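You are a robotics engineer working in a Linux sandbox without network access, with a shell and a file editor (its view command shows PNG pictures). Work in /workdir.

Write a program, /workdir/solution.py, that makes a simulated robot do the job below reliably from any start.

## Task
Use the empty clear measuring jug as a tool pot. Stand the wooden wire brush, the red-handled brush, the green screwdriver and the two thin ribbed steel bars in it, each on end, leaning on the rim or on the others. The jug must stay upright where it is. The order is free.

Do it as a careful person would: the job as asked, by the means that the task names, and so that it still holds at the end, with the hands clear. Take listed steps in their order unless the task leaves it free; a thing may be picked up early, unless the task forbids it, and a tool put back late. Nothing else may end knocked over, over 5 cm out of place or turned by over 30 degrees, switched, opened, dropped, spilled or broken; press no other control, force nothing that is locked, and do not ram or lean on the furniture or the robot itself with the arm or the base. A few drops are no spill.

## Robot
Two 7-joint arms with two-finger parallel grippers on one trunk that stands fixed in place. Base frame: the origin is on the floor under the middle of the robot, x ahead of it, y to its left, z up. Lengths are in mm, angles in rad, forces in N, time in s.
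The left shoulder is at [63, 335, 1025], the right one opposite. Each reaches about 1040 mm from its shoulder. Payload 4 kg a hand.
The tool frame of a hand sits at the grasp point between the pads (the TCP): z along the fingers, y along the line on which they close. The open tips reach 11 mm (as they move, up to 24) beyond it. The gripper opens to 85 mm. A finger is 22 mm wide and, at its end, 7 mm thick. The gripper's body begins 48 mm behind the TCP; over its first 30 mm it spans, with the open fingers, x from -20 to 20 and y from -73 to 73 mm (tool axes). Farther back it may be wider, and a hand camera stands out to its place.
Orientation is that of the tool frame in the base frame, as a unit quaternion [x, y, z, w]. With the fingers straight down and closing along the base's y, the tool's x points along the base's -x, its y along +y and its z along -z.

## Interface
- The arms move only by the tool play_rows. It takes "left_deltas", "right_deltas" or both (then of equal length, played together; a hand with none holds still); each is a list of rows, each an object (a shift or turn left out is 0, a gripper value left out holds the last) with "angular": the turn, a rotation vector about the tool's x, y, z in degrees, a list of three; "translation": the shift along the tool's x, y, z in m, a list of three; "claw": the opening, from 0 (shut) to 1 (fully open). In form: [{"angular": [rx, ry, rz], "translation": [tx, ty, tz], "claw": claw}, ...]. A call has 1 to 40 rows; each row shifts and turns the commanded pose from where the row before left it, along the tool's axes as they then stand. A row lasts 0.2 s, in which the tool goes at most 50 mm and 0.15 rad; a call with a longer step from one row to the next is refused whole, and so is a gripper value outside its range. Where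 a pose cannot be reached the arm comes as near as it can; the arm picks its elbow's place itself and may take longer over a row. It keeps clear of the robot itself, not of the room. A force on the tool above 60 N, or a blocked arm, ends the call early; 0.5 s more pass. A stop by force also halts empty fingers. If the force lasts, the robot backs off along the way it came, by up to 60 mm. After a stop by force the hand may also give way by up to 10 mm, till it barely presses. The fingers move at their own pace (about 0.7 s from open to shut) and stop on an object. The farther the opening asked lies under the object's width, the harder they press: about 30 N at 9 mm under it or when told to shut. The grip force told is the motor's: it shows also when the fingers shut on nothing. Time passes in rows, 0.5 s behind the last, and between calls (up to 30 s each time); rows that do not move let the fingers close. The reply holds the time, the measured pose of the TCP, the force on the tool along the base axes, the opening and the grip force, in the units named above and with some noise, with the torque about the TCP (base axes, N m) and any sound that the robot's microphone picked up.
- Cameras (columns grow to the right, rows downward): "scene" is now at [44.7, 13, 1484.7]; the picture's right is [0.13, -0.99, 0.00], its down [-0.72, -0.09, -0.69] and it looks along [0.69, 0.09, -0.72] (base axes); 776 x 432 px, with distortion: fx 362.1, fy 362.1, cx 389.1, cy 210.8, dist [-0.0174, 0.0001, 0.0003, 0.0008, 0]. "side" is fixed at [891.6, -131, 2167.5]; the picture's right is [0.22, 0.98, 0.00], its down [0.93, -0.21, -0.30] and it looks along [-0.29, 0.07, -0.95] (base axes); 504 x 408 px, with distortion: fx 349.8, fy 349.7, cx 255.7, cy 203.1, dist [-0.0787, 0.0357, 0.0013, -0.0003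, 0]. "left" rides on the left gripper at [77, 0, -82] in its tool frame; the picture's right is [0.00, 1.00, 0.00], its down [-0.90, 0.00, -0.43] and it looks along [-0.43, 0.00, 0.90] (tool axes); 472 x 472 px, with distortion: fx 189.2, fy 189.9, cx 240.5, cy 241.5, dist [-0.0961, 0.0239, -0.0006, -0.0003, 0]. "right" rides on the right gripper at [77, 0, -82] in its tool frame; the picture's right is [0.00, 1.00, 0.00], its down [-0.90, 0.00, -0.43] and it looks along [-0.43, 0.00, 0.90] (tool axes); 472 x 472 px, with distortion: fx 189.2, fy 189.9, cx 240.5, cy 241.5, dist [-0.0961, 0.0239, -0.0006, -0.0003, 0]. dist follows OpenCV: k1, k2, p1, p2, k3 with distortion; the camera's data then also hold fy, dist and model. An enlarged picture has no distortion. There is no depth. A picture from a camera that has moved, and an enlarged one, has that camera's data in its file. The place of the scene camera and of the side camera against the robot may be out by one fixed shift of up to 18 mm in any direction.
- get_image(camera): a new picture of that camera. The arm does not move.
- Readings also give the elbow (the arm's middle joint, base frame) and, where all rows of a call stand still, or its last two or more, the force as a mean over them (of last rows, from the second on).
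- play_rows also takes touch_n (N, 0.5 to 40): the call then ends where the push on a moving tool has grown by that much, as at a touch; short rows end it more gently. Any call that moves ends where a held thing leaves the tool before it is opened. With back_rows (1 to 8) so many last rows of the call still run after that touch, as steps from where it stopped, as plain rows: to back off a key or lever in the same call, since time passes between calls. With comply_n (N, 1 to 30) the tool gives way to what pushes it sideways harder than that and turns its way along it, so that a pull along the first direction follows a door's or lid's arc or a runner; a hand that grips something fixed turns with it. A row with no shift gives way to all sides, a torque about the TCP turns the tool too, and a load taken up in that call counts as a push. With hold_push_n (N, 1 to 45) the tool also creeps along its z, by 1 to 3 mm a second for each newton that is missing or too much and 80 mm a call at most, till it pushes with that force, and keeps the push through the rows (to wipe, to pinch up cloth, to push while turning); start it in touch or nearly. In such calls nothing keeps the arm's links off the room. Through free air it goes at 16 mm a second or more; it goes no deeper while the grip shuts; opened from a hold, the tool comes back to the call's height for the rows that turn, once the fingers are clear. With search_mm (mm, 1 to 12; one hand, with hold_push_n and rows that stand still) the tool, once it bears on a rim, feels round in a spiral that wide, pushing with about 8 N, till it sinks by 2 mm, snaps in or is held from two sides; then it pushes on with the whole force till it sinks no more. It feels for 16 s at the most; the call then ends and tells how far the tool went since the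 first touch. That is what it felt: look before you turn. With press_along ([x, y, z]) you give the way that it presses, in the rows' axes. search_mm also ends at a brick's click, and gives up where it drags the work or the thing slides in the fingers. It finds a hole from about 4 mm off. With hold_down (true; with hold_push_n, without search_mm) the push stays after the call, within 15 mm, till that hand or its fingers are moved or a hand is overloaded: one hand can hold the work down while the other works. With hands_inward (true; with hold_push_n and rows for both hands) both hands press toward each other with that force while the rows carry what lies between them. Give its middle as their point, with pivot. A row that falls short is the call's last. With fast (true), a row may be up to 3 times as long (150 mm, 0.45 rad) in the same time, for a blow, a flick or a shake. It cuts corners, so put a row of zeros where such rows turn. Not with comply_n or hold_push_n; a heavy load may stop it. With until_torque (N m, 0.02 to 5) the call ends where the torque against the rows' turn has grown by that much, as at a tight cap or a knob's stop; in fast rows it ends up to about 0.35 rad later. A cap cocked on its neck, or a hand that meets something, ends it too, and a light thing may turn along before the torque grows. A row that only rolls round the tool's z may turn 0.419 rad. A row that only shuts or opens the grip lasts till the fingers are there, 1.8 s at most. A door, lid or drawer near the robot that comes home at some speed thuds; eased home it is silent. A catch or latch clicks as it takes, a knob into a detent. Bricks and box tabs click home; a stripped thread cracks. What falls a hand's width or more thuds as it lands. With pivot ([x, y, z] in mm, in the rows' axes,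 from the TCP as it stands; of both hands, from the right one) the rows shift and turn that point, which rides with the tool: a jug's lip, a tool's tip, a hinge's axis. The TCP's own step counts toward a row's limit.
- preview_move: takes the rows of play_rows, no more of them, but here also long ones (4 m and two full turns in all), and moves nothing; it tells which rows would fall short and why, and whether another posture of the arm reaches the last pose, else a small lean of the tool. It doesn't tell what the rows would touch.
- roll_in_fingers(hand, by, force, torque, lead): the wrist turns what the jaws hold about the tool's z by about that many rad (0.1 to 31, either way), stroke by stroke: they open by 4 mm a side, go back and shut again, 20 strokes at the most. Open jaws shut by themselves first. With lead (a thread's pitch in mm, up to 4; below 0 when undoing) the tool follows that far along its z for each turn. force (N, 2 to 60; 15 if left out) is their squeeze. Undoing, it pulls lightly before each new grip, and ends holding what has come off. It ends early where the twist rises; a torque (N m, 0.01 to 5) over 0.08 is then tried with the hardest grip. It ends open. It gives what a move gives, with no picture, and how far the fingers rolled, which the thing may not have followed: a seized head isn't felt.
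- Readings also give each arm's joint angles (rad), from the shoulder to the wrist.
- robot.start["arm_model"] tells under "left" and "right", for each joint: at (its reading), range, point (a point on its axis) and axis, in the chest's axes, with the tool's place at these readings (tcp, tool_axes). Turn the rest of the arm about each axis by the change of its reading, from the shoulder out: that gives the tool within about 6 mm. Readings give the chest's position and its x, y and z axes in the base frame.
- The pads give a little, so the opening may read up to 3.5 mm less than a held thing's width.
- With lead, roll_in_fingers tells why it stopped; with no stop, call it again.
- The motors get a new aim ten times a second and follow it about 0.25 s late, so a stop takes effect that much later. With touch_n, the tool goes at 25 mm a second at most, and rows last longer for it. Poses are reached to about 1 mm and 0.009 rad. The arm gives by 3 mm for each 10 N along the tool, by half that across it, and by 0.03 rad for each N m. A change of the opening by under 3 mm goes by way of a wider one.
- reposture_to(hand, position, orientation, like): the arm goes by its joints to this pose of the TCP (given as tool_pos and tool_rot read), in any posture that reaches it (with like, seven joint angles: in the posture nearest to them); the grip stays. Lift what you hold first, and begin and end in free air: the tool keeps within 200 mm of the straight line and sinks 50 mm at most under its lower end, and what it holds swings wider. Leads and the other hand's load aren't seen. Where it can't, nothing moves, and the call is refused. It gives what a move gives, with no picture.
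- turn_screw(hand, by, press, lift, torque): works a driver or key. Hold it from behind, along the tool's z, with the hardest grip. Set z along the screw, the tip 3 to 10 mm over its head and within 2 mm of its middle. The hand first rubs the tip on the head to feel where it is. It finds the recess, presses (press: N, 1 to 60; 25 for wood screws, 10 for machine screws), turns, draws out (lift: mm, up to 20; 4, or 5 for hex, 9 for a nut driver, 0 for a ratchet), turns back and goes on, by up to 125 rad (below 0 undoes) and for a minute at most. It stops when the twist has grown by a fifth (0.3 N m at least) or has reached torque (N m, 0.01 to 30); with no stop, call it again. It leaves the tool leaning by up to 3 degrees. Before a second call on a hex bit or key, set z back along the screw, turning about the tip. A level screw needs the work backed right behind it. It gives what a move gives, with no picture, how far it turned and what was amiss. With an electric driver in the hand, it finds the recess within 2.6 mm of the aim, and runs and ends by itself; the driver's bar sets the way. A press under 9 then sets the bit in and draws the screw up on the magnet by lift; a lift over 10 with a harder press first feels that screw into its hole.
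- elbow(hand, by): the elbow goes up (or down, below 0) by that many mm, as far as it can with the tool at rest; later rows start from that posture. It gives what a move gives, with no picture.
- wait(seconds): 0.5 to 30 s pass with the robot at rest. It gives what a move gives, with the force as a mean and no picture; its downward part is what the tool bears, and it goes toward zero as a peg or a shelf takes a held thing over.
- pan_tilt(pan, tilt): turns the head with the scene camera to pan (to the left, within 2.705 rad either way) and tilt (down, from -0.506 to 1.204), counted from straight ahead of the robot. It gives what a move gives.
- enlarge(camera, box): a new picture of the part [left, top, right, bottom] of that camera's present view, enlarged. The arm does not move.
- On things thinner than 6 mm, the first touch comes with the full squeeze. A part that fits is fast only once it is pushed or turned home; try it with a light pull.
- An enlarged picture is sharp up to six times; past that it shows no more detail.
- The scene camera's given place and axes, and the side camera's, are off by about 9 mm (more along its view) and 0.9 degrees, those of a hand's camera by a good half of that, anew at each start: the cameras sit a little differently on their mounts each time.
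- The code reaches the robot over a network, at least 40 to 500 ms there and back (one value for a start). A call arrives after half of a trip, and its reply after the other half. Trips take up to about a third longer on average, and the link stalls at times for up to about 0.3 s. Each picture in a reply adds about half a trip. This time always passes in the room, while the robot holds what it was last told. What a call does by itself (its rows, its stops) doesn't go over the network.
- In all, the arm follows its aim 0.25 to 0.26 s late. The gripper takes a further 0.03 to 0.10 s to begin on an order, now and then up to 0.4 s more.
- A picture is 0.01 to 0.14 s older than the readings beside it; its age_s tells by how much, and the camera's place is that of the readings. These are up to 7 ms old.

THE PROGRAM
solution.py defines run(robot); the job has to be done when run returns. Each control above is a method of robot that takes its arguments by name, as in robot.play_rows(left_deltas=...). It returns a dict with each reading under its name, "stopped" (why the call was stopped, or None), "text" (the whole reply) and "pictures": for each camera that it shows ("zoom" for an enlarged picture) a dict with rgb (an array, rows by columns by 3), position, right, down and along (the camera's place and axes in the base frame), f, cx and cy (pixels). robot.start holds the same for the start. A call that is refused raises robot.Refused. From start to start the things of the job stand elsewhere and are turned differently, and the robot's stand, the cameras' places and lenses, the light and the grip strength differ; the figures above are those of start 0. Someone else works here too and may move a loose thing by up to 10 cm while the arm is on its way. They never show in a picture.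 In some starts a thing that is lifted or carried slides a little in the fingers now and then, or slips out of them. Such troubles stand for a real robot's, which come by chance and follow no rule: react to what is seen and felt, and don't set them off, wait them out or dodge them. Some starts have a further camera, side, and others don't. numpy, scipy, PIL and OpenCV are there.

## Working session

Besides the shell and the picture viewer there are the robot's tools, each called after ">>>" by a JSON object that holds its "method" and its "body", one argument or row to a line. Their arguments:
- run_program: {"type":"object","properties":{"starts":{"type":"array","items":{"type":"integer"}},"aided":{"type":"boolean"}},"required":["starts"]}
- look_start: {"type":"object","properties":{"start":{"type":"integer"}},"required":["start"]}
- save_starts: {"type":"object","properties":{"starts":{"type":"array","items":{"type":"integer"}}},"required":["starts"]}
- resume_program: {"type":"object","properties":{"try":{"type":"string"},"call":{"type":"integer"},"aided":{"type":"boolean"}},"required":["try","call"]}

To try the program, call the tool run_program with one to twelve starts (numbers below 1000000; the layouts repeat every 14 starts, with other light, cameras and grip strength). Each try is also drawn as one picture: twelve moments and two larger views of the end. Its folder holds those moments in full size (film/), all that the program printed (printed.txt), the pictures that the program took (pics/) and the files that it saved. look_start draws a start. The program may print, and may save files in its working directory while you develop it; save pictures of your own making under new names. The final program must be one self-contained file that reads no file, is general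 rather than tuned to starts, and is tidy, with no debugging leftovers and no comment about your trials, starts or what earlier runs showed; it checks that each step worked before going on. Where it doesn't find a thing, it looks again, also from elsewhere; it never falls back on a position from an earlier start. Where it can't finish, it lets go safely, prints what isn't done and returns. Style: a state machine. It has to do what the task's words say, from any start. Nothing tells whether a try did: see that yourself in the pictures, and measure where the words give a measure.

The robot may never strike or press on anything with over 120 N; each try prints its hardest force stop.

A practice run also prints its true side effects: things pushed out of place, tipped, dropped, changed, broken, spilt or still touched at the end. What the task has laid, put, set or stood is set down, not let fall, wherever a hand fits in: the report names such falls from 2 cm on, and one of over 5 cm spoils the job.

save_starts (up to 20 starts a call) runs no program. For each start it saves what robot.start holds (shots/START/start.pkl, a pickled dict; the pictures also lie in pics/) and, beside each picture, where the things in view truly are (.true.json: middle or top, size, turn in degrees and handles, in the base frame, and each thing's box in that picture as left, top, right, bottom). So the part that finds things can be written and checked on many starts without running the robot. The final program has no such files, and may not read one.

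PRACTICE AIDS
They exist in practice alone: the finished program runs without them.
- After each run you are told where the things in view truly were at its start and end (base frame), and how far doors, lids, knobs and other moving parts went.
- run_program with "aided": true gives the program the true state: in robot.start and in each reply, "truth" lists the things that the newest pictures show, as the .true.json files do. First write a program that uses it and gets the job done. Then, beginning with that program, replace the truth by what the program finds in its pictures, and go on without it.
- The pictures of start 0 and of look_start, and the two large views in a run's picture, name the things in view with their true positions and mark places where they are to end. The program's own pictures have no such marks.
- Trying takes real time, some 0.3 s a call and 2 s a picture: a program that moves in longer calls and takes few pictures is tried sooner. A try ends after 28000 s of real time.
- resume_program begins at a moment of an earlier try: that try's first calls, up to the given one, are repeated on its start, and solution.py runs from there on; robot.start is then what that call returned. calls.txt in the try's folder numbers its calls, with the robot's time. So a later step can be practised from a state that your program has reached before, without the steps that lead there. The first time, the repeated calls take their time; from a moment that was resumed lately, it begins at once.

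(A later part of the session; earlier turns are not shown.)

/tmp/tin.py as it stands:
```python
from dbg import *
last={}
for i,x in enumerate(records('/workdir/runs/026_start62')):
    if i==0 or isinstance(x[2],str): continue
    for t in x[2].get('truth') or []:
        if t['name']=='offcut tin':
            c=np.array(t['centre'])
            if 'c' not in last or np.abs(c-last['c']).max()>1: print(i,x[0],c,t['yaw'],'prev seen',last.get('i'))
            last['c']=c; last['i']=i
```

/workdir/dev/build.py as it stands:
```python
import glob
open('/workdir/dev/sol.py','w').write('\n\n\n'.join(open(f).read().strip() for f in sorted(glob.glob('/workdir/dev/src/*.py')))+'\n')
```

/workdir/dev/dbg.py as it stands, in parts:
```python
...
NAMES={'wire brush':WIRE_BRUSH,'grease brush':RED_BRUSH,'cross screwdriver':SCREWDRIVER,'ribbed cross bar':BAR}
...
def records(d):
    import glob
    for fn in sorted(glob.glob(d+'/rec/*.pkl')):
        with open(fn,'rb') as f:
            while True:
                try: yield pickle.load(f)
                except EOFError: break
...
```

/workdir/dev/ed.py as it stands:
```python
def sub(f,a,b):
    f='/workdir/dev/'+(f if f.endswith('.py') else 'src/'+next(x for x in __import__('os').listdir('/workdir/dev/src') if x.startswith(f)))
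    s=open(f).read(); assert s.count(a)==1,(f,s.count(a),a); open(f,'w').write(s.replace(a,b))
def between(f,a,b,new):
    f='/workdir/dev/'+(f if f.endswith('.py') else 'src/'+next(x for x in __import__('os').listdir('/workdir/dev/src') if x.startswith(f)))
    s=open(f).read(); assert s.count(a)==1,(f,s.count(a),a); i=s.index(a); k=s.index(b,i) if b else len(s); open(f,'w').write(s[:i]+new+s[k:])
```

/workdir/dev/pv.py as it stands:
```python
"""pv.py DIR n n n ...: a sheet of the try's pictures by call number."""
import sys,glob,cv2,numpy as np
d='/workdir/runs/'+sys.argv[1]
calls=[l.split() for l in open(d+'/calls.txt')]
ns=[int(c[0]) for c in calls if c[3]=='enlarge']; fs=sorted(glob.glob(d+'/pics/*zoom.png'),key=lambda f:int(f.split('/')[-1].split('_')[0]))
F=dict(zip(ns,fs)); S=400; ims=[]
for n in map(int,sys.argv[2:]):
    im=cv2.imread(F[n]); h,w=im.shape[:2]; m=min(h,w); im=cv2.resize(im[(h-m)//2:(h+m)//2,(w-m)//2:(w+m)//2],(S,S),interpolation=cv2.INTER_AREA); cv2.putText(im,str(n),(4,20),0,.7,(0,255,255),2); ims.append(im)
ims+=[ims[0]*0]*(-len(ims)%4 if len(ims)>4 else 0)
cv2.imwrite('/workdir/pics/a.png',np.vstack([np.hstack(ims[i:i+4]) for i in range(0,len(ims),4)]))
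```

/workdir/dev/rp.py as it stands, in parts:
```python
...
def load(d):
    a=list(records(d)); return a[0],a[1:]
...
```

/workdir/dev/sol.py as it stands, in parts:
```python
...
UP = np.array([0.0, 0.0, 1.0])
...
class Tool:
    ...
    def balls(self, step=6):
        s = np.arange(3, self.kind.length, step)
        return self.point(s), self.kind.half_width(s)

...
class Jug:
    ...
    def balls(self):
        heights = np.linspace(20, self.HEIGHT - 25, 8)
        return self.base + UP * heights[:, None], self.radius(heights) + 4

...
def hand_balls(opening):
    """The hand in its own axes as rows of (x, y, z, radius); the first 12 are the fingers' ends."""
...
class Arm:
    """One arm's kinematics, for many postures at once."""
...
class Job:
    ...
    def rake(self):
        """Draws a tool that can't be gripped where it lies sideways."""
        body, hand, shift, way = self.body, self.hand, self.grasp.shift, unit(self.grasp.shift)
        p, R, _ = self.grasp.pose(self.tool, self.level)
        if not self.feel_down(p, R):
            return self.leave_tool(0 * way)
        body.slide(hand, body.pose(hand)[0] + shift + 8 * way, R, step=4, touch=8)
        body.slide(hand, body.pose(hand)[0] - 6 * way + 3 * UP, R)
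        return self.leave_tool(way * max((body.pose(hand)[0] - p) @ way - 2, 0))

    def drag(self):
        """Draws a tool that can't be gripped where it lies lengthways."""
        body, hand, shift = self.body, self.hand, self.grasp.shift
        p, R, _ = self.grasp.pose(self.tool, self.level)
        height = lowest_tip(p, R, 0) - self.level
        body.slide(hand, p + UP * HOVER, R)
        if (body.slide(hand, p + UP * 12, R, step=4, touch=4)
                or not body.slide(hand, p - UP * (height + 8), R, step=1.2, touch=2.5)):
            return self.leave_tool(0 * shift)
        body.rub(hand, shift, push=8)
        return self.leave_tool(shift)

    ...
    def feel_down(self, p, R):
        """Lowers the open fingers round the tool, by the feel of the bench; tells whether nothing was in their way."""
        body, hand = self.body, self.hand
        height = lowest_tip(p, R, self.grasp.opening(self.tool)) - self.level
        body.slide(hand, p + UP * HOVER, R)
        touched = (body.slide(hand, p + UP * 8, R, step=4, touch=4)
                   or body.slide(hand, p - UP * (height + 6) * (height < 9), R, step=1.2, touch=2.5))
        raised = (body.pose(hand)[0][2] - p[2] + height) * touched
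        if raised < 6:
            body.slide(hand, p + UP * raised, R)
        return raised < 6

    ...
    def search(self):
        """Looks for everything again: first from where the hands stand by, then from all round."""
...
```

View /workdir/runs/028_start1020/film.png

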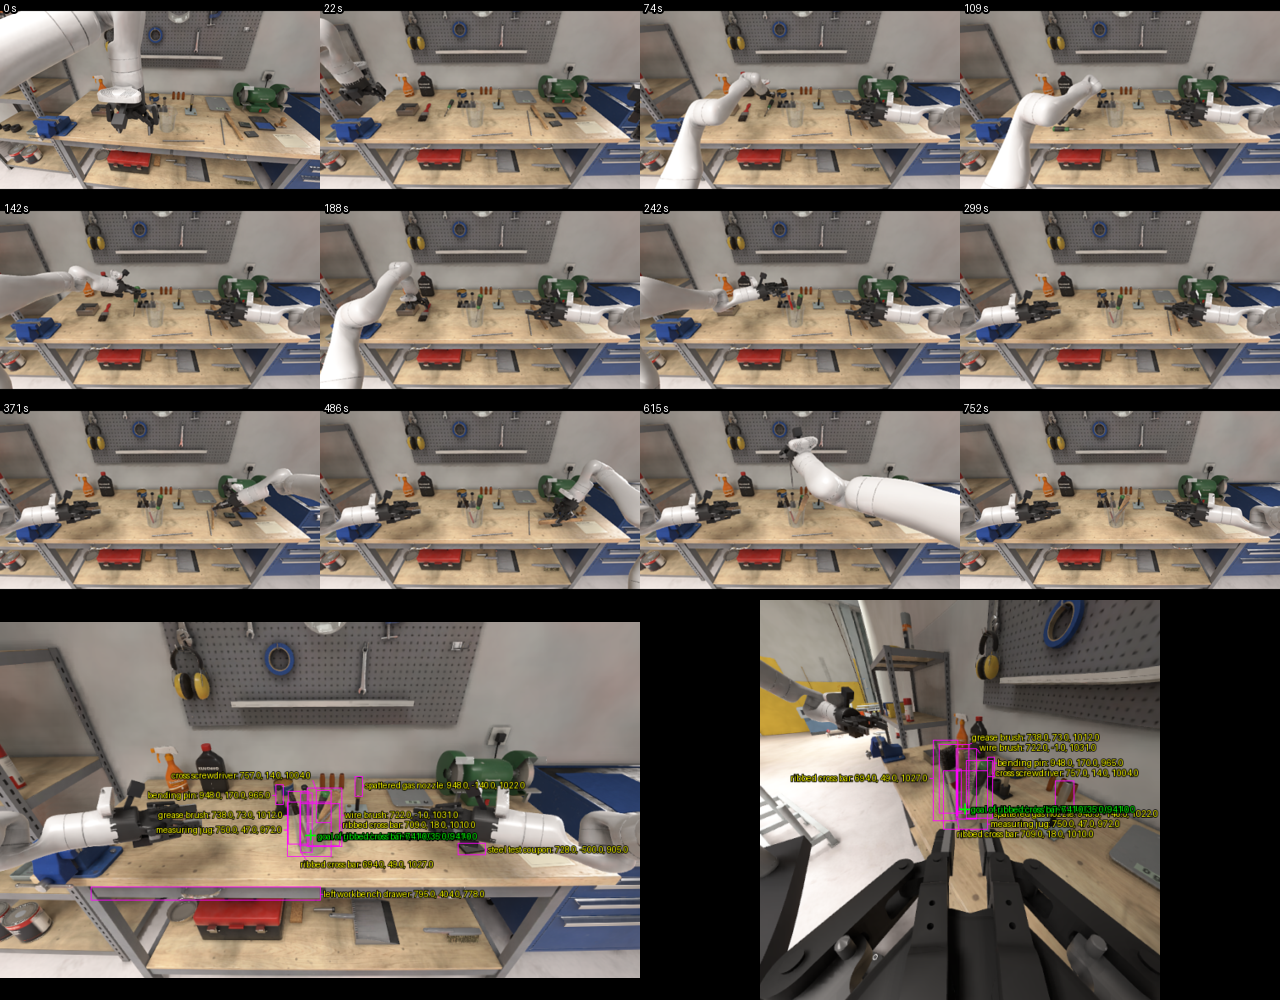

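```bash
cd /workdir/dev; cp /tmp/tin.py t_tin.py; python t_tin.py; sed -n 1,130p ../runs/026_start62/log.txt | grep -E 'F([3-9]|[0-9]{2})' | cut -c1-150; head -3 ../runs/028_start1020/calls.txt; awk '$4=="enlarge"{printf "%s:%s ", $1,$2}' ../runs/028_start1020/calls.txt | cut -c1-1500
```

```text
5 play_rows [768. 560. 925.] -90.0 prev seen None
92 reposture_to [793. 558. 925.] -75.0 prev seen 91
   29 play22 t91.5 l p[578.1 332.4 932.9] F7.6 w0.0 q[-0.3  0.7  0.   1.3 -0.5  1.4  2.2]
   75 play23 t177.6 l p[552.1 378.1 937.4] F8.7 w0.0 q[-0.3  0.7  0.1  1.3 -0.5  1.4  2.3]
1 1.2 s pan_tilt
2 1.3 s get_image
3 9.1 s play_rows
4:9.2 6:12.6 9:19.6 14:29.2 16:32.6 18:37.0 19:37.4 20:37.8 21:38.2 25:74.0 26:74.4 31:84.6 34:88.7 35:89.1 36:89.4 45:114.3 46:114.7 51:125.0 58:141.8 59:142.1 60:142.4 62:146.6 63:147.0 64:147.2 69:165.1 70:165.4 71:165.7 75:173.4 76:173.6 77:174.0 82:188.0 83:188.3 88:197.2 99:223.4 100:223.8 101:224.1 103:229.1 104:229.4 105:229.7 111:253.8 112:254.2 113:254.5 117:262.3 118:262.6 119:263.0 123:275.5 124:275.8 129:284.4 136:298.9 137:299.2 138:299.6 139:300.0 140:300.3 144:314.5 145:314.8 150:325.4 153:329.9 154:330.3 155:330.6 163:351.6 164:351.9 169:362.6 176:376.6 177:377.0 178:377.4 179:377.8 180:378.1 184:392.7 185:393.0 190:401.5 193:406.1 194:406.4 195:406.7 203:427.1 204:427.4 209:437.9 212:442.0 213:442.3 214:442.6 222:462.8 223:463.1 228:473.8 231:477.7 232:478.1 233:478.4 242:505.1 243:505.7 248:514.5 255:529.5 256:529.8 257:530.1 259:535.4 260:535.7 261:536.0 267:561.8 268:562.1 269:562.4 273:569.5 274:569.8 275:570.1 278:581.5 279:581.9 284:591.3 291:608.3 292:608.6 293:608.9 295:615.1 296:615.4 297:615.7 304:644.7 305:645.0 306:645.3 310:653.2 311:653.5 312:653.9 317:673.5 318:673.9 323:683.9 331:701.0 332:701.3 333:701.6 335:707.2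 336:707.5 337:708.0 343:734.0 344:734.3 345:734.6 352:751.7 353:752.0 354:752.3 
```

```bash
cd /workdir/dev; grep -n -B8 -A22 ' 92 repo' ../runs/026_start62/log.txt | cut -c1-170; python pv.py 028_start1020 119 257 261 269 275 297 312 354
```

```text
89-   85 play16 t194.3 l p[706.8 318.5 929.9] F0.8 w80.8 q[ 0.   0.9  0.   0.8 -0.   1.4  0.3]
90-   86 play7 t196.2 l p[706.5 318.7 922.3] F1.2 w80.8 q[ 0.   0.9  0.   0.8 -0.   1.4  0.3]
91-   87 play2 t197.2 l p[706.5 318.7 923.2] F0.9 w80.8 q[ 0.   0.9  0.   0.8 -0.   1.4  0.3]
92-  straddles True red-h share0.59 exp0.85 fit0.92 lat-0 along-7
93-   89 play1 t199.2 l p[706.6 318.7 923.2] F1.5 w50.3 q[ 0.   0.9  0.   0.8 -0.   1.4  0.3]
94-   90 play8 t201.4 l p[705.6 318.6 991.9] F1.8 w50.3 q[ 0.   0.9  0.   0.6 -0.   1.6  0.3]
95-== CARRY t201.4 cpu44
96-   91 repo t205.1 l p[ 791.   307.5 1003.6] F1.0 w50.3 q[ 0.1  0.7 -0.   1.1  0.4  0.9  0.4] dq0.02
97:   92 repo t211.0 l p[ 779.2  231.2 1104.6] F0.9 w49.9 q[-0.2  0.6 -0.1  1.7  1.  -0.8 -0.1] dq0.03
98-   93 reposture_to REFUSED it found no way there; nothing moved
99-   94 play22 t216.2 l p[ 653.7  197.4 1149.2] F1.0 w49.9 q[-0.4  0.7 -0.2  1.9  1.2 -1.5 -0.5]
100-   95 play2 t217.2 l p[ 653.2  197.2 1149.1] F1.3 w49.9 q[-0.4  0.7 -0.2  1.9  1.2 -1.4 -0.5]
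101-  hold red-h:hand foot[-33.5 148.1  70.5] 12@123 err[ 0.9  0.1 -8. ] z[976.0, 1197.0] seen 37 87 78
102-  hold s 180->184 slant 89.9->90.7 same=False
103-  jug True val2.04 shift[ 0.2 -0.3] err[-0.3  1.1] yaw-3.0 z[900.0, 1045.0]
104-   99 play15 t222.3 l p[ 678.3   59.7 1312.7] F0.9 w49.9 q[-0.2  0.5 -0.4  1.7  1.  -1.  -0.7]
105-   100 repo t223.8 l p[ 678.2   58.9 1312.5] F0.4 w49.9 q[ 0.   0.4 -0.   1.7  1.  -1.2 -0.8] dq0.04
106-  plan c1.6 foot[-5.8  8.4] 13@125 az-55 pit-14 q[ 0.1  0.4 -0.   1.7  1.  -1.2 -0.8]
107-== LOWER t223.8 cpu46
108-  hold red-h:hand foot[ -7.6  12.5 237. ] 11@126 err[ 0.5  1.8 -4.3] z[1140.0, 1361.0] seen 36 78 67
109-  hold s 184->181 slant 90.7->92.4 same=False
110-  jug True val1.78 shift[-0.2  0.1] err[-0.3  1.1] yaw-3.0 z[900.0, 1045.0]
111-   104 play2 t226.4 l p[ 677.4   60.  1309.7] F2.6 w49.9 q[ 0.   0.5 -0.   1.7  0.9 -1.2 -0.8]
112-  plan c2.3 foot[-5.8  8.4] 13@125 az-55 pit-15 q[ 0.1  0.5 -0.   1.7  0.9 -1.2 -0.8]
113-   105 play2 t227.3 l p[ 677.4   59.1 1308.1] F0.2 w49.9 q[ 0.   0.5 -0.   1.7  0.9 -1.2 -0.8]
114-   106 play40 t235.9 l p[ 677.5   58.8 1188. ] F1.2 w49.9 q[ 0.   0.7 -0.   1.8  0.9 -1.4 -0.5]
115-   107 play32 t242.9 l p[ 677.    58.1 1092.5] F0.4 w49.9 q[ 0.   0.9 -0.1  1.9  0.9 -1.5 -0.3]
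116-   108 play24 t247.4 l p[ 678.5   60.2 1073. ] F0.7 w49.9 q[ 0.   0.9 -0.   1.9  0.9 -1.6 -0.3] STOP stopped in row 19 (left hand): the force on the tool changed by a
117-  jug True val1.88 shift[-0.3 -0.5] err[-0.3  1.1] yaw-3.0 z[900.0, 1045.0]
118-== RELEASE t247.4 cpu48
119-   112 play1 t249.2 l p[ 678.5   60.2 1072.9] F0.9 w64.7 q[ 0.   0.9 -0.   1.9  0.9 -1.6 -0.3]
```

View /workdir/pics/a.png

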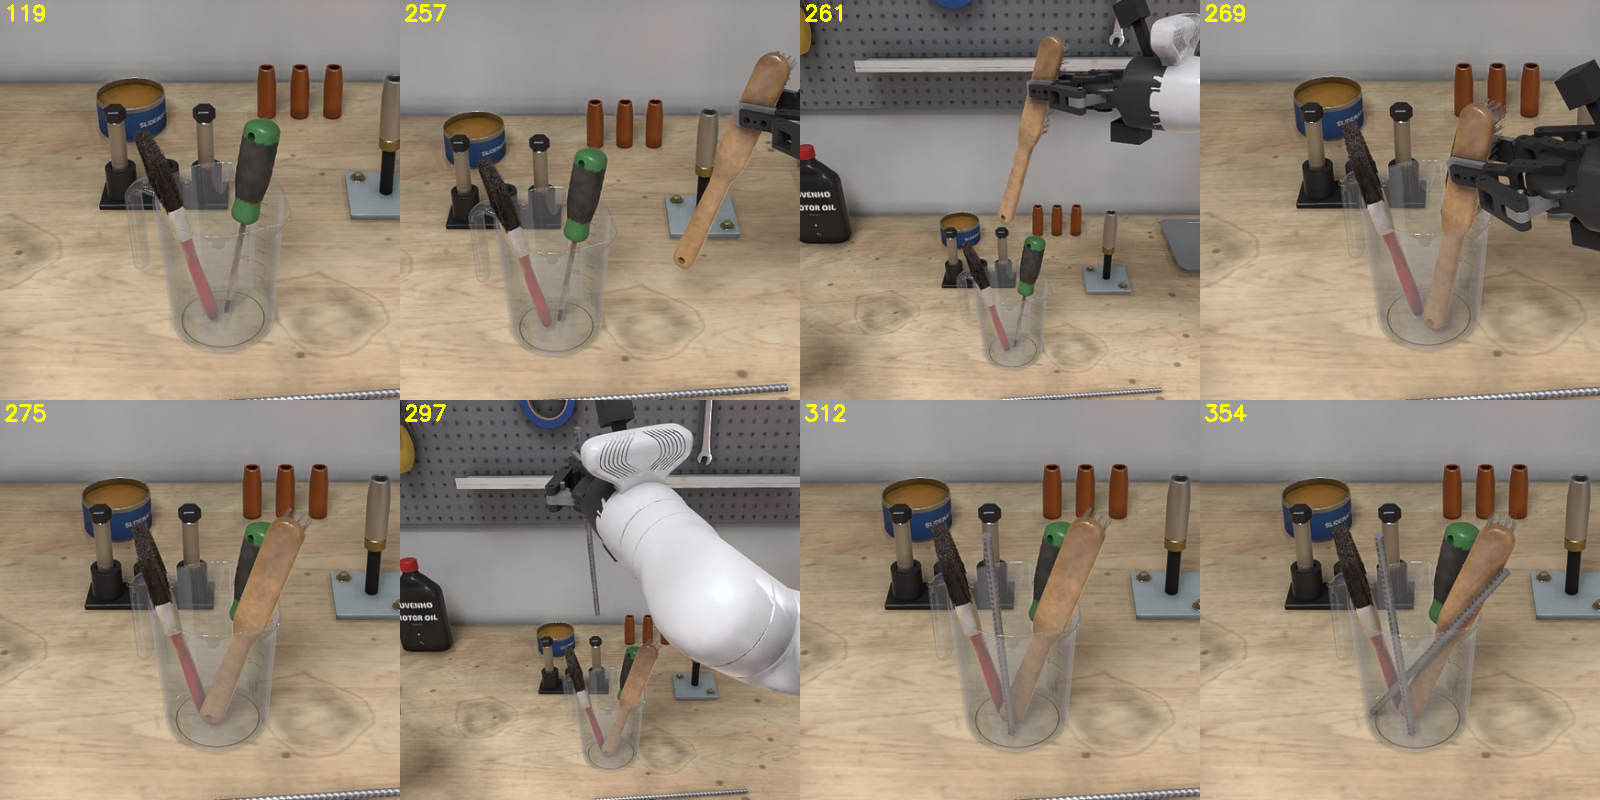

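```bash
cd /workdir/dev; cat > t_tin.py <<'EOF'
from dbg import *
import glob
for d in sorted(glob.glob('/workdir/runs/0[12]*')):
    if not os.path.exists(d+'/rec'): continue
    last={}; prev=None
    for i,x in enumerate(records(d)):
        if i==0: st=x; continue
        if isinstance(x[2],str): continue
        seen={}
        for t in x[2].get('truth') or []:
            if t['name'] in NAMES or 'jug' in t['name'] or 'offcut' in t['name'] and 'tin' not in t['name']: continue
            seen.setdefault(t['name'],[]).append(t)
        for n,ts in seen.items():
            for t in ts:
                c=np.array(t['centre']); L=last.setdefault(n,[])
                dd=[np.linalg.norm(c-o) for o in L]
                if not dd or min(dd)>2:
                    if dd and min(dd)<45: print(d[14:],i,x[0],n,L[np.argmin(dd)],'->',c,t['yaw'])
                    L.append(c)
R=list(records('/workdir/runs/026_start62')); arm=Arm(R[0]['arm_model']['left'],np.array(R[0]['chest position']))
a,b=(np.array(R[i][2]['left_joint angles']) for i in (91,92))
C,r=arm.balls(np.linspace(a,b,30),hand_balls(50))
d=np.abs(C-(768,560,925))-(45,60,25); print((np.linalg.norm(np.maximum(d,0),axis=-1)-r).min(1).round())
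print(R[92][2]['text'][:600]); print(R[92][1])
EOF
python t_tin.py
```

```text
026_start62 92 reposture_to offcut tin [768. 560. 925.] -> [793. 558. 925.] -75.0
[168. 164. 161. 159. 158. 158. 160. 162. 164. 168. 172. 172. 172. 172. 173. 174. 175. 177. 180. 182. 185. 188. 192. 195. 198. 202. 206. 210. 215. 220.]
time: 211.0
left_tool_pos: [779.2, 231.2, 1104.6]
left_tool_rot: [0.657, -0.381, 0.651, 0.015]
left_contact_force: [0.3, 0.0, -0.8]
left_ft_torque: [-0.02, 0.02, -0.03]
left_width: 49.9
left_gripper_force: 41.0
left_joint angles: [-0.18, 0.604, -0.066, 1.742, 0.977, -0.831, -0.115]
left_elbow: [290.1, 375.5, 1372.5]
right_tool_pos: [543.8, -263.4, 1150.4]
right_tool_rot: [0.674, 0.376, 0.557, -0.307]
right_contact_force: [0.5, 0.2, 0.7]
right_ft_torque: [-0.01, 0.01, 0.0]
right_width: 85.4
right_gripper_force: 0.0
right_joint angles: [-0.614, 0.349, -0.099, 1.963, -1.429, 1.391, 2.3]
right_elb
{'hand': 'left', 'position': [778.7248110770308, 230.9415000242941, 1105.1876781109347], 'orientation': [0.6575274233350772, -0.3799178264001974, 0.6503801581415979, 0.018049449891723142], 'like': [-0.16048203760998686, 0.6007514185283045, -0.03716498406370708, 1.7431396050178725, 0.9785558641684203, -0.8425521073051387, -0.13372079088468003]}
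```

```bash
cd /workdir/dev; cat > fg.py <<'EOF'
"""fg.py RUN...: the pictures round each failed grip of unaided tries."""
import sys,glob,cv2,numpy as np,re
rows=[]
for d in sorted(sum((glob.glob(f'/workdir/runs/{a}*') for a in sys.argv[1:]),[])):
    if "be gripped" not in open(d+'/printed.txt').read(): continue
    calls=[l.split() for l in open(d+'/calls.txt')]
    ns=[int(c[0]) for c in calls if c[3]=='enlarge']; fs=sorted(glob.glob(d+'/pics/*zoom.png'),key=lambda f:int(f.split('/')[-1].split('_')[0])); F=dict(zip(ns,fs))
    s=''.join(c[3][0] for c in calls)
    for m in re.finditer(r'(?<=[pr])(?=ee(p{2,4}e?p{1,3})ee[pr])',s):
        if m.start()<22 or m.group(1).count('e')==0 and len(m.group(1))>4: continue
        i=m.start()+1; idx=[n for n in range(i,i+4+len(m.group(1))) if n in F]; print(d[14:],i,m.group(1),[calls[n-1][1] for n in idx])
        if 'e' not in m.group(1): continue
        ims=[]
        for n in idx:
            im=cv2.imread(F[n]); h,w=im.shape[:2]; k=min(h,w); im=cv2.resize(im[(h-k)//2:(h+k)//2,(w-k)//2:(w+k)//2],(260,260),interpolation=cv2.INTER_AREA); cv2.putText(im,f'{d[-4:]} {n}',(4,20),0,.6,(0,255,255),2); ims.append(im)
        rows.append(np.hstack(ims))
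cv2.imwrite('/workdir/pics/a.png',np.vstack(rows))
EOF
python fg.py 027 028
```

```text
027_start1008 153 ppppep ['305.0', '305.2', '313.2', '315.9', '316.1']
027_start1009 49 ppp ['134.1', '134.6', '142.7', '143.2']
027_start1011 27 ppppep ['73.7', '73.9', '83.7', '86.3', '86.5']
028_start1016 157 ppppeppp ['323.1', '323.3', '332.8', '337.7', '337.9']
028_start1016 226 ppppeppp ['463.4', '463.6', '473.3', '478.4', '478.6']
028_start1018 224 ppppep ['469.7', '469.9', '478.4', '481.1', '481.4']
```

View /workdir/pics/a.png

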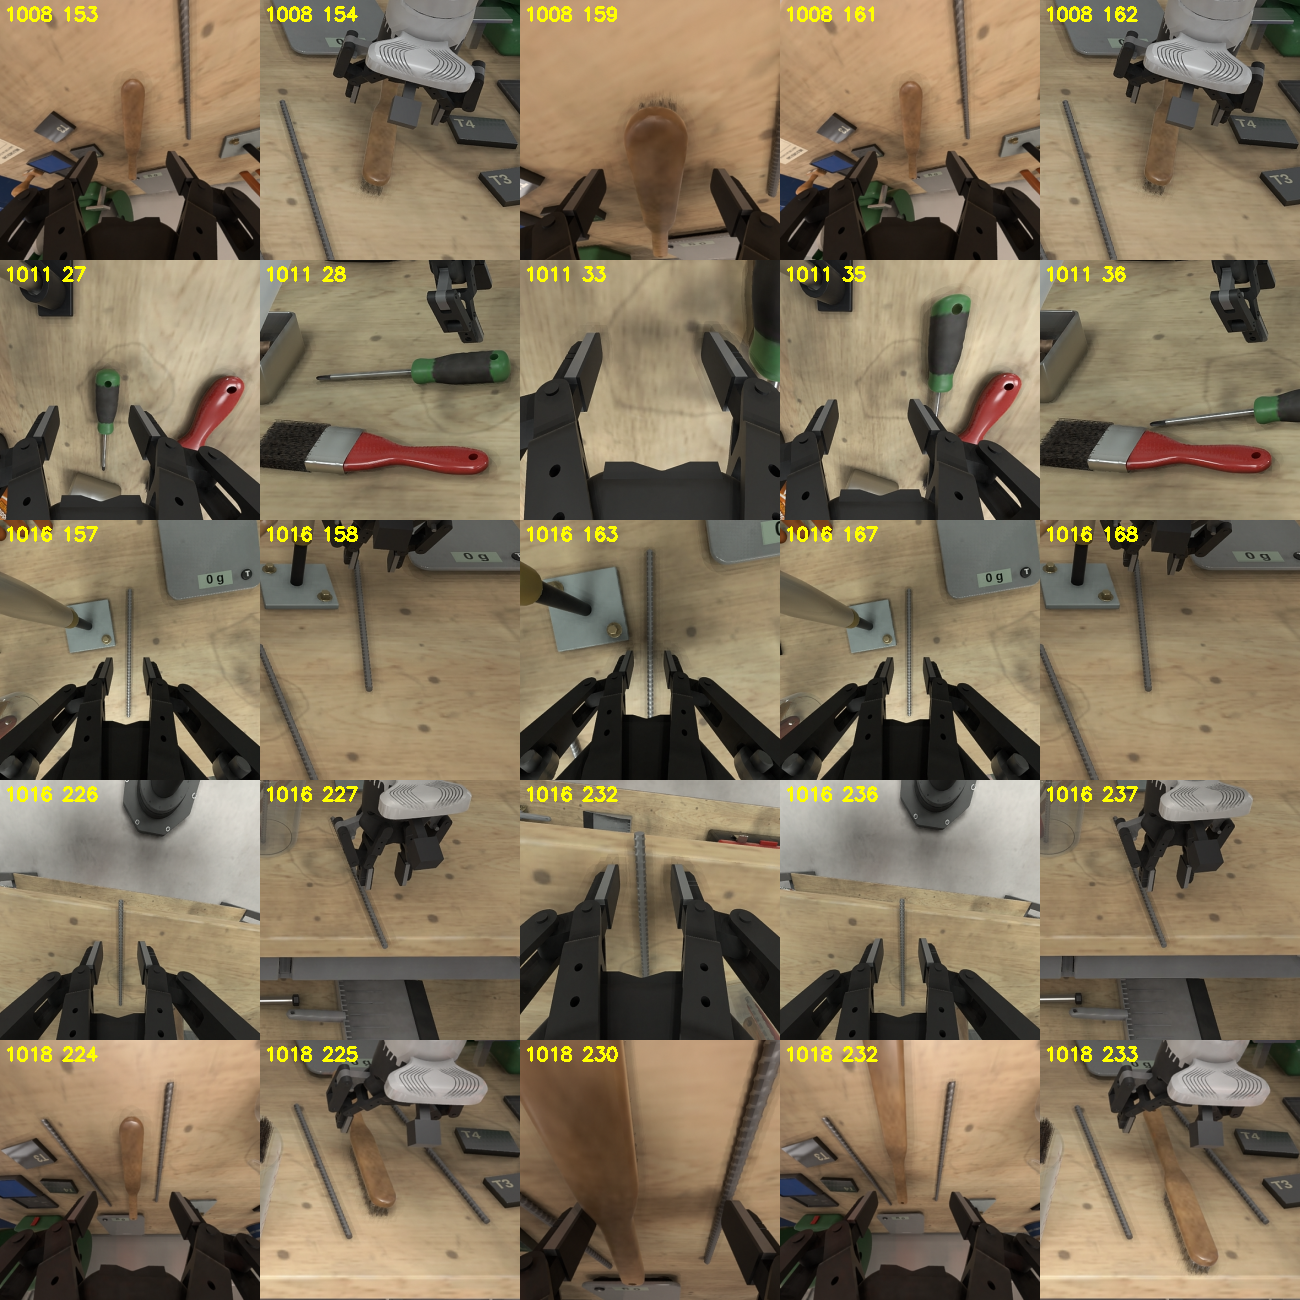

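```bash
cd /workdir/runs; for f in 0{19,2[1-6]}*/log.txt; do echo -n "${f%/log.txt}: "; grep -A1 'straddles True steel' $f | grep -o 'F[0-9.]* w[0-9.]*' | tr '\n' ' '; echo; done | cut -c1-120; ls 028_start1016 028_start1016/pics | head -20; sed -n 155,170p 028_start1016/calls.txt
```

```text
019_start30: F1.2 w7.0 F1.1 w6.9 
019_start31: F1.2 w7.6 F0.6 w7.2 
019_start32: F1.0 w7.1 F0.7 w7.1 
019_start33: F1.0 w7.3 F2.7 w0.1 F2.2 w0.2 F1.1 w7.2 F0.9 w7.3 F0.7 w7.3 F0.5 w6.9 
019_start34: F0.9 w7.1 F1.3 w7.1 
019_start35: F0.5 w7.2 F2.3 w7.2 
019_start36: F0.6 w7.5 F1.3 w7.1 F0.9 w7.3 
019_start39: F0.6 w7.8 F0.6 w6.9 F0.3 w7.2 
021_start42: F0.9 w6.9 F0.5 w7.3 
021_start43: F0.7 w7.2 F1.3 w7.2 F0.7 w7.2 
021_start44: F0.8 w7.1 F0.6 w7.3 
021_start45: F0.7 w7.2 F1.7 w7.1 
021_start46: F0.8 w6.9 F0.9 w6.9 
021_start47: F0.8 w7.2 F1.3 w7.1 F0.2 w7.2 F0.8 w7.2 
021_start48: F1.6 w6.8 F0.5 w7.0 
022_start49: F0.7 w7.4 F0.3 w7.1 
022_start50: F1.0 w7.0 F1.0 w7.2 F0.6 w7.1 
022_start51: F1.0 w7.2 F1.1 w6.7 F1.0 w7.4 
022_start52: F1.8 w7.2 F1.8 w7.4 F1.0 w7.4 
022_start53: F1.6 w7.1 F1.2 w7.2 F0.4 w7.3 
022_start54: F0.6 w7.1 F0.6 w7.2 
022_start55: F1.5 w7.2 F1.3 w7.3 F1.3 w7.2 
024_start1002: F0.4 w7.1 F1.8 w7.2 F0.9 w7.2 
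024_start1004: F1.5 w7.2 F0.3 w6.7 F0.3 w7.3 F0.9 w7.2 F1.0 w7.5 F0.6 w7.0 
024_start1005: F0.8 w6.9 F0.9 w7.4 F0.6 w7.2 
025_start7: 
026_start56: F0.9 w7.4 F0.7 w7.3 
026_start59: F1.0 w7.0 F2.0 w7.3 
026_start62: F1.4 w6.9 F0.7 w7.2 
028_start1016:
calls.txt
film
film.png
pics
printed.txt
solution.py

028_start1016/pics:
000_left.json
000_left.png
000_right.json
000_right.png
000_scene.json
000_scene.png
000_side.json
000_side.png
002_scene.json
002_scene.png
005_zoom.json
155 320.4 s play_rows
156 323.1 s reposture_to
157 323.1 s enlarge
158 323.3 s enlarge
159 324.7 s play_rows
160 328.4 s play_rows
161 331.8 s play_rows
162 332.8 s play_rows
163 332.8 s enlarge
164 334.2 s play_rows
165 335.3 s play_rows
166 337.7 s play_rows
167 337.7 s enlarge
168 337.9 s enlarge
169 339.5 s play_rows
170 340.5 s play_rows
```

```bash
cd /workdir/runs; grep -B9 -A2 'w0\.[12] ' 019_start33/log.txt | cut -c1-150; grep 'REACH.*steel' 019_start33/log.txt | cut -c1-150;  sed -n '159,175p;228,245p' 028_start1016/calls.txt | awk '{printf "%s:%s%s ",$1,$2,substr($4,1,1)}'; python - <<'EOF'
import json,glob,numpy as np
d='/workdir/runs/028_start1016'
calls=[l.split() for l in open(d+'/calls.txt')]
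ns=[int(c[0]) for c in calls if c[3]=='enlarge']; fs=sorted(glob.glob(d+'/pics/*zoom.json'),key=lambda f:int(f.split('/')[-1].split('_')[0])); F=dict(zip(ns,fs))
print()
for n in range(150,250):
    if n in F and calls[n-2][3]!='enlarge' and calls[n][3]!='enlarge':
        j=json.load(open(F[n])); print(n,{k:np.round(j[k],2).tolist() for k in ('position','along','right')})
EOF
```

```text
  lying wire :bench c[ 663.  -378.8  930.3] yaw-0 err[-2.   1.2 10.3] z[900.0, 940.0] seen 00 98
  lying steel:bench c[ 745.8 -231.7  904. ] yaw167 err[-3.2  0.3  0. ] z[900.0, 907.0] seen 69 99
  lying steel:bench c[ 700.5 -122.2  904. ] yaw-180 err[ 0.5 -2.2 -0. ] z[900.0, 907.0] seen 99 79
== GRIP t132.0 cpu33
   66 play2 t133.7 r p[ 700.4 -128.3 1000.3] F0.8 w37.6 q[ 0.1  1.  -0.3  0.5 -0.   1.6  2.9]
   67 play16 t137.5 r p[ 700.6 -129.4  937. ] F1.3 w37.6 q[ 0.1  1.  -0.3  0.7 -0.   1.4  2.9]
   68 play12 t140.2 r p[ 700.1 -128.6  927.8] F1.6 w37.6 q[ 0.1  1.  -0.3  0.8 -0.   1.4  2.9] STOP stopped in row 11 (right hand): the force on the t
   69 play2 t141.2 r p[ 700.8 -129.   929.2] F0.9 w37.6 q[ 0.1  1.  -0.3  0.8 -0.   1.4  2.9]
  straddles True steel share0.94 exp0.97 fit0.99 lat1 along1
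   71 play1 t142.6 r p[ 701.2 -129.   929.9] F2.7 w0.1 q[ 0.1  1.  -0.3  0.8 -0.   1.4  2.9]
   72 play1 t143.7 r p[ 700.9 -128.9  928.5] F0.7 w36.9 q[ 0.1  1.  -0.3  0.8 -0.   1.4  2.9]
!! The steel bar couldn't be gripped there.
--
  lying wire :bench c[ 660.3 -377.9  930.5] yaw-1 err[-4.7  2.1 10.5] z[900.0, 940.0] seen 00 98
  lying steel:bench c[ 748.4 -232.2  904. ] yaw168 err[-0.6 -0.2  0. ] z[900.0, 907.0] seen 59 79
  lying steel:bench c[ 700.8 -119.3  904. ] yaw-179 err[ 0.8 -0.3  0. ] z[898.0, 909.0] seen 99 79
== GRIP t149.7 cpu35
   80 play2 t151.4 r p[ 679.7 -126.4  999.4] F0.6 w36.9 q[ 0.1  0.9 -0.3  0.7  0.   1.5  2.9]
   81 play16 t155.2 r p[ 679.5 -125.7  937.3] F0.7 w36.9 q[ 0.1  0.9 -0.3  0.9  0.   1.3  2.9]
   82 play13 t158.1 r p[ 679.2 -125.8  927.8] F1.0 w36.9 q[ 0.1  0.9 -0.3  0.9  0.   1.3  2.9] STOP stopped in row 12 (right hand): the force on the t
   83 play2 t159.0 r p[ 679.2 -125.9  929. ] F0.8 w36.9 q[ 0.1  0.9 -0.3  0.9  0.   1.3  2.9]
  straddles True steel share1.00 exp0.96 fit0.99 lat-0 along-1
   85 play1 t160.4 r p[ 679.3 -125.9  930.1] F2.2 w0.2 q[ 0.1  0.9 -0.3  0.9  0.   1.3  2.9]
   86 play1 t161.6 r p[ 679.2 -126.   928.8] F1.0 w36.6 q[ 0.1  0.9 -0.3  0.9  0.   1.3  2.9]
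!! The steel bar couldn't be gripped there.
== REACH t88.4 cpu28 right steel bar Grasp(s=125, slant=79, roll=0, flip=1, spare=30) direct=False
== REACH t128.1 cpu32 right steel bar Grasp(s=125, slant=90, roll=-14, flip=1, spare=30) direct=False
== REACH t146.1 cpu34 right steel bar Grasp(s=147, slant=90, roll=-14, flip=1, spare=30) direct=False
== REACH t441.1 cpu61 right steel bar Grasp(s=218, slant=90, roll=0, flip=1, spare=30) direct=True
== REACH t518.5 cpu69 right steel bar Grasp(s=193, slant=45, roll=0, flip=1, spare=30) direct=False
== REACH t561.5 cpu74 right steel bar Grasp(s=218, slant=90, roll=0, flip=1, spare=30) direct=True
== REACH t815.6 cpu105 right steel bar Grasp(s=218, slant=90, roll=0, flip=1, spare=30) direct=True
159:324.7p 160:328.4p 161:331.8p 162:332.8p 163:332.8e 164:334.2p 165:335.3p 166:337.7p 167:337.7e 168:337.9e 169:339.5p 170:340.5p 171:340.5e 172:340.7e 173:342.1p 174:345.9p 175:349.5p 228:464.9p 229:468.7p 230:472.2p 231:473.2p 232:473.3e 233:474.8p 234:476.0p 235:478.4p 236:478.4e 237:478.6e 238:481.5p 239:482.4p 240:482.5e 241:482.7e 242:484.0p 243:487.8p 244:491.0p 245:492.0p 
163 {'position': [858.9, -259.9, 1037.2], 'along': [-0.04, 0.01, -1.0], 'right': [-0.17, -0.99, 0.0]}
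177 {'position': [837.5, -255.9, 1034.1], 'along': [-0.04, 0.0, -1.0], 'right': [-0.15, -0.99, 0.0]}
196 {'position': [579.0, -298.4, 1006.9], 'along': [0.43, -0.0, -0.9], 'right': [0.01, 1.0, 0.0]}
232 {'position': [486.9, -166.2, 1013.0], 'along': [0.43, 0.06, -0.9], 'right': [-0.12, 0.99, 0.0]}
246 {'position': [475.6, -166.4, 1008.0], 'along': [0.43, 0.06, -0.9], 'right': [-0.13, 0.99, -0.0]}
```

```bash
cd /workdir/runs; python - <<'EOF'
import glob,re,numpy as np
for f in sorted(glob.glob('0[12][0-9]*/log.txt')):
    if f<'019': continue
    T=open(f).read(); out=[]
    for m in re.finditer(r'== REACH[^\n]*steel bar Grasp\(s=[\d.]+, slant=90, roll=0[^\n]*\n(?:(?!== ).*\n)*== GRIP.*\n(.*\n.*\n.*\n.*\n)',T):
        L=m.group(1).splitlines(); z=[float(re.search(r'p\[.*?\s([\d.]+)\s*\]',l).group(1)) for l in L if 'p[' in l]
        if len(z)==4: out.append(f"{z[2]:.1f}>{z[3]:.1f}"+('' if 'STOP' in L[2] else '*'))
    print(f[:13],*out)
EOF
```

```text
019_start30/l 923.0>924.9 922.8>925.2
019_start31/l 922.9>925.7 922.8>925.1
019_start32/l 922.9>925.4 922.7>926.0
019_start33/l 923.0>925.4 923.0>924.7 923.1>926.2
019_start34/l 923.1>925.3 922.8>925.8
019_start35/l 922.7>924.9 922.8>924.7
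019_start36/l 922.9>925.4 922.7>925.9
019_start39/l 922.9>925.1 922.9>924.8
020_start13/l
020_start3/lo
020_start9/lo
021_start42/l 923.0>925.0 923.0>925.9
021_start43/l 922.7>924.9 922.9>924.9 922.9>925.0
021_start44/l 923.1>925.6 922.9>924.6
021_start45/l 923.2>924.9 923.1>925.4
021_start46/l 922.6>925.1 922.9>925.1
021_start47/l 923.1>925.3 923.0>925.2
021_start48/l 923.1>925.6 923.0>925.3
022_start49/l 922.9>926.0 922.8>925.9
022_start50/l 922.9>925.0 922.8>925.0
022_start51/l 923.1>925.5 922.9>925.5
022_start52/l 922.9>925.6 923.9>925.1
022_start53/l 922.8>924.8 922.8>924.8
022_start54/l 922.7>925.9 922.9>925.1
022_start55/l 922.7>925.4 922.9>925.0
024_start1002 923.0>925.6 922.9>926.2
024_start1004 922.7>925.0 923.0>926.4 922.9>926.1
024_start1005 922.9>925.0 922.8>925.1
025_start7/lo
026_start56/l 922.9>925.4 922.8>925.9
026_start59/l 923.0>925.5 923.0>925.9
026_start62/l 922.9>925.3 923.0>925.6
```

```bash
cd /workdir/runs; for f in 0{19,2[1-6]}*/log.txt; do grep -m1 'lying red-h' $f | grep -o 'c\[[^]]*\]' | awk '{gsub(/[c\[\]]/," "); printf "%.1f ", $3-8.5}'; done; echo; python - <<'EOF'
import json,glob,numpy as np
for d in sorted(glob.glob('/workdir/runs/02[378]*')):
    calls=[l.split() for l in open(d+'/calls.txt')]
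    ns=[int(c[0]) for c in calls if c[3]=='enlarge']; fs=sorted(glob.glob(d+'/pics/*zoom.json'),key=lambda f:int(f.split('/')[-1].split('_')[0])); F=dict(zip(ns,fs)); out=[]
    for n in ns[:-1]:
        if n-6 in F and n>150 and calls[n-2][3]!='enlarge' and calls[n][3]!='enlarge':
            j=json.load(open(F[n])); h=json.load(open(F[n-6]))
            if abs(j['position'][2]-1010)<7: out.append(f"{h['position'][2]-70-82:.0f}/{j['position'][2]-82:.0f}")
    print(d[18:],*out,end=' | ')
EOF
grep -n -A48 '^def calibrate' /workdir/dev/sol.py
```

```text
901.3 904.4 902.1 900.2 902.3 904.0 899.6 900.3 899.5 900.1 901.8 902.9 899.2 900.4 901.7 901.1 897.7 898.9 901.6 898.3 898.3 903.3 898.9 902.0 900.6 905.6 901.3 904.5 901.8 
start1000 923/924 924/925 | start1001 928/926 | start1002 926/925 927/927 | start1003 927/925 927/926 | start1004 930/925 929/925 931/924 | start1005 928/925 928/926 | start1006 928/926 929/925 | start1007 930/924 929/927 929/926 | start1008 926/926 927/927 | start1009 929/927 926/924 | start1010 927/926 928/926 | start1011 928/926 929/925 | start1012 926/926 925/924 | start1013 933/932 928/926 928/926 | start1014 928/926 926/926 | start1015 928/926 | start1016 932/925 929/931 931/926 | start1017 929/926 929/925 | start1018 927/926 926/925 927/925 | start1019 927/926 926/925 | start1020 928/925 926/925 | 203:def calibrate(views, mounts, level):
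204-    """Finds the cameras' mounting errors and the bench's height from the grain that the views share."""
205-    cameras = list(mounts)
206-    sigma = np.concatenate([[10, 10, 12] + [0.014] * 3 if c == "scene" else [3.5] * 3 + [0.008] * 3
207-                            for c in cameras] + [[30]])
208-    x, nominal = np.zeros(len(sigma)), level
209-
210-    def apply(x):
211-        values = x * sigma
212-        mounts.update(zip(cameras, values[:-1].reshape(-1, 6)))
213-        for view in views:
214-            view.remount(mounts[view.camera])
215-        return nominal + values[-1]
216-
217-    def misfit(x):
218-        z = apply(x)
219-        gaps = np.vstack([(a.ground(p[:, 0], z) - b.ground(p[:, 1], z))[:, :2] for a, b, p in matches])
220-        size = np.linalg.norm(gaps, axis=1, keepdims=True) / tolerance + 1e-9
221-        return np.append(0.5 * gaps / tolerance * np.sqrt(np.log1p(size ** 2)) / size, x)
222-
223-    for reach, tolerances in ((18, (8, 3, 1)), (4, (0.7,))):
224-        grain = {}
225-        for view in views:
226-            light, bare = np.moveaxis(view.sample(np.dstack([view.light, view.bare]), Grid.plane(level)), 2, 0)
227-            bare = cv2.erode((bare > 0.5).astype(np.float32), disc(1))
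228-            fine, coarse = (blur(light * bare, s) / (blur(bare, s) + 1e-3) for s in (0.8, 4))
229-            grain[view] = np.clip(fine - coarse, -0.08, 0.08) * bare, bare
230-        matches = [(a, b, match_grain(a, b, grain, level, reach)) for a, b in itertools.combinations(views, 2)]
231-        matches = [m for m in matches if len(m[2])]
232-        if not matches:
233-            break
234-        for tolerance in tolerances:
235-            x = least_squares(misfit, x, max_nfev=15).x
236-        level = apply(x)
237-    return level
238-
239-
240-# ---------------------------------------------------------------- the tools
241-
242-class Kind:
243-    """A tool's shape, counted from the end that is to stand on the jug's floor, and how it is handled.
244-
245-    profile: rows of (distance, half width, half thickness). colours: rows of (from, to, look).
246-    rest, slope: the heights that its middle may have when it lies, and its slope then.
247-    balance: its centre of mass. bristles: where those begin that stand off its underside.
248-    holds: where it is gripped for standing it up. slants: the hand's angles to it there in degrees, the best first.
249-    roll: how far the hand may lean sideways, in degrees.
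250-    lean: the bearing in degrees at which it is best leant, its foot's distance that way, and how much that matters.
251-    """
```

```bash
cd /workdir/dev; cat > e.py <<'EOF'
from ed import *
sub('70','p - UP * (height + 6) * (height < 9), R, step=1.2, touch=2.5))','p - UP * (height + 14) * (height < 9), R, step=1.2, touch=2.5))')
sub('70','p - UP * (height + 8), R, step=1.2, touch=2.5))','p - UP * (height + 14), R, step=1.2, touch=2.5))')
EOF
python e.py; python build.py; awk '{printf "%s%s ",$1,substr($4,1,1)}' ../runs/027_start1012/calls.txt | tail -c 480; echo;  awk '$1>205{printf "%s:%s%s ",$1,$2,substr($4,1,1)}' ../runs/027_start1012/calls.txt
```

```text
182p 183r 184r 185r 186r 187r 188r 189r 190r 191e 192e 193p 194p 195p 196p 197e 198p 199p 200r 201r 202r 203r 204r 205p 206p 207e 208e 209e 210r 211r 212r 213r 214e 215e 216e 217p 218p 219p 220e 221e 222e 223p 224p 225e 226e 227e 228p 229e 230e 231e 232p 233p 234p 235p 236e 237e 238e 239p 240p 241p 242e 243e 244e 245p 246e 247e 248e 249p 250p 251p 252e 253e 254e 255p 256p 257e 258e 259e 260p 261e 262e 263e 264p 265p 266p 267p 268p 269e 270e 271e 272p 273p 274p 275e 276e 277e 
206:511.1p 207:511.5e 208:512.2e 209:513.0e 210:516.4r 211:518.0r 212:519.4r 213:521.0r 214:521.4e 215:522.1e 216:522.8e 217:524.8p 218:533.7p 219:541.9p 220:542.3e 221:542.9e 222:543.6e 223:552.8p 224:557.4p 225:557.8e 226:558.5e 227:559.2e 228:568.0p 229:568.5e 230:569.2e 231:569.9e 232:571.8p 233:580.7p 234:589.6p 235:592.6p 236:593.0e 237:593.7e 238:594.4e 239:604.0p 240:606.2p 241:611.5p 242:612.0e 243:612.7e 244:613.4e 245:622.1p 246:622.6e 247:623.3e 248:623.9e 249:625.9p 250:634.9p 251:640.8p 252:641.2e 253:641.8e 254:642.5e 255:650.8p 256:655.9p 257:656.3e 258:657.0e 259:657.7e 260:665.9p 261:666.5e 262:667.3e 263:668.0e 264:670.0p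 265:678.9p 266:687.8p 267:691.9p 268:695.6p 269:696.0e 270:696.7e 271:697.4e 272:699.1p 273:702.4p 274:705.5p 275:705.9e 276:706.6e 277:707.3e 
```

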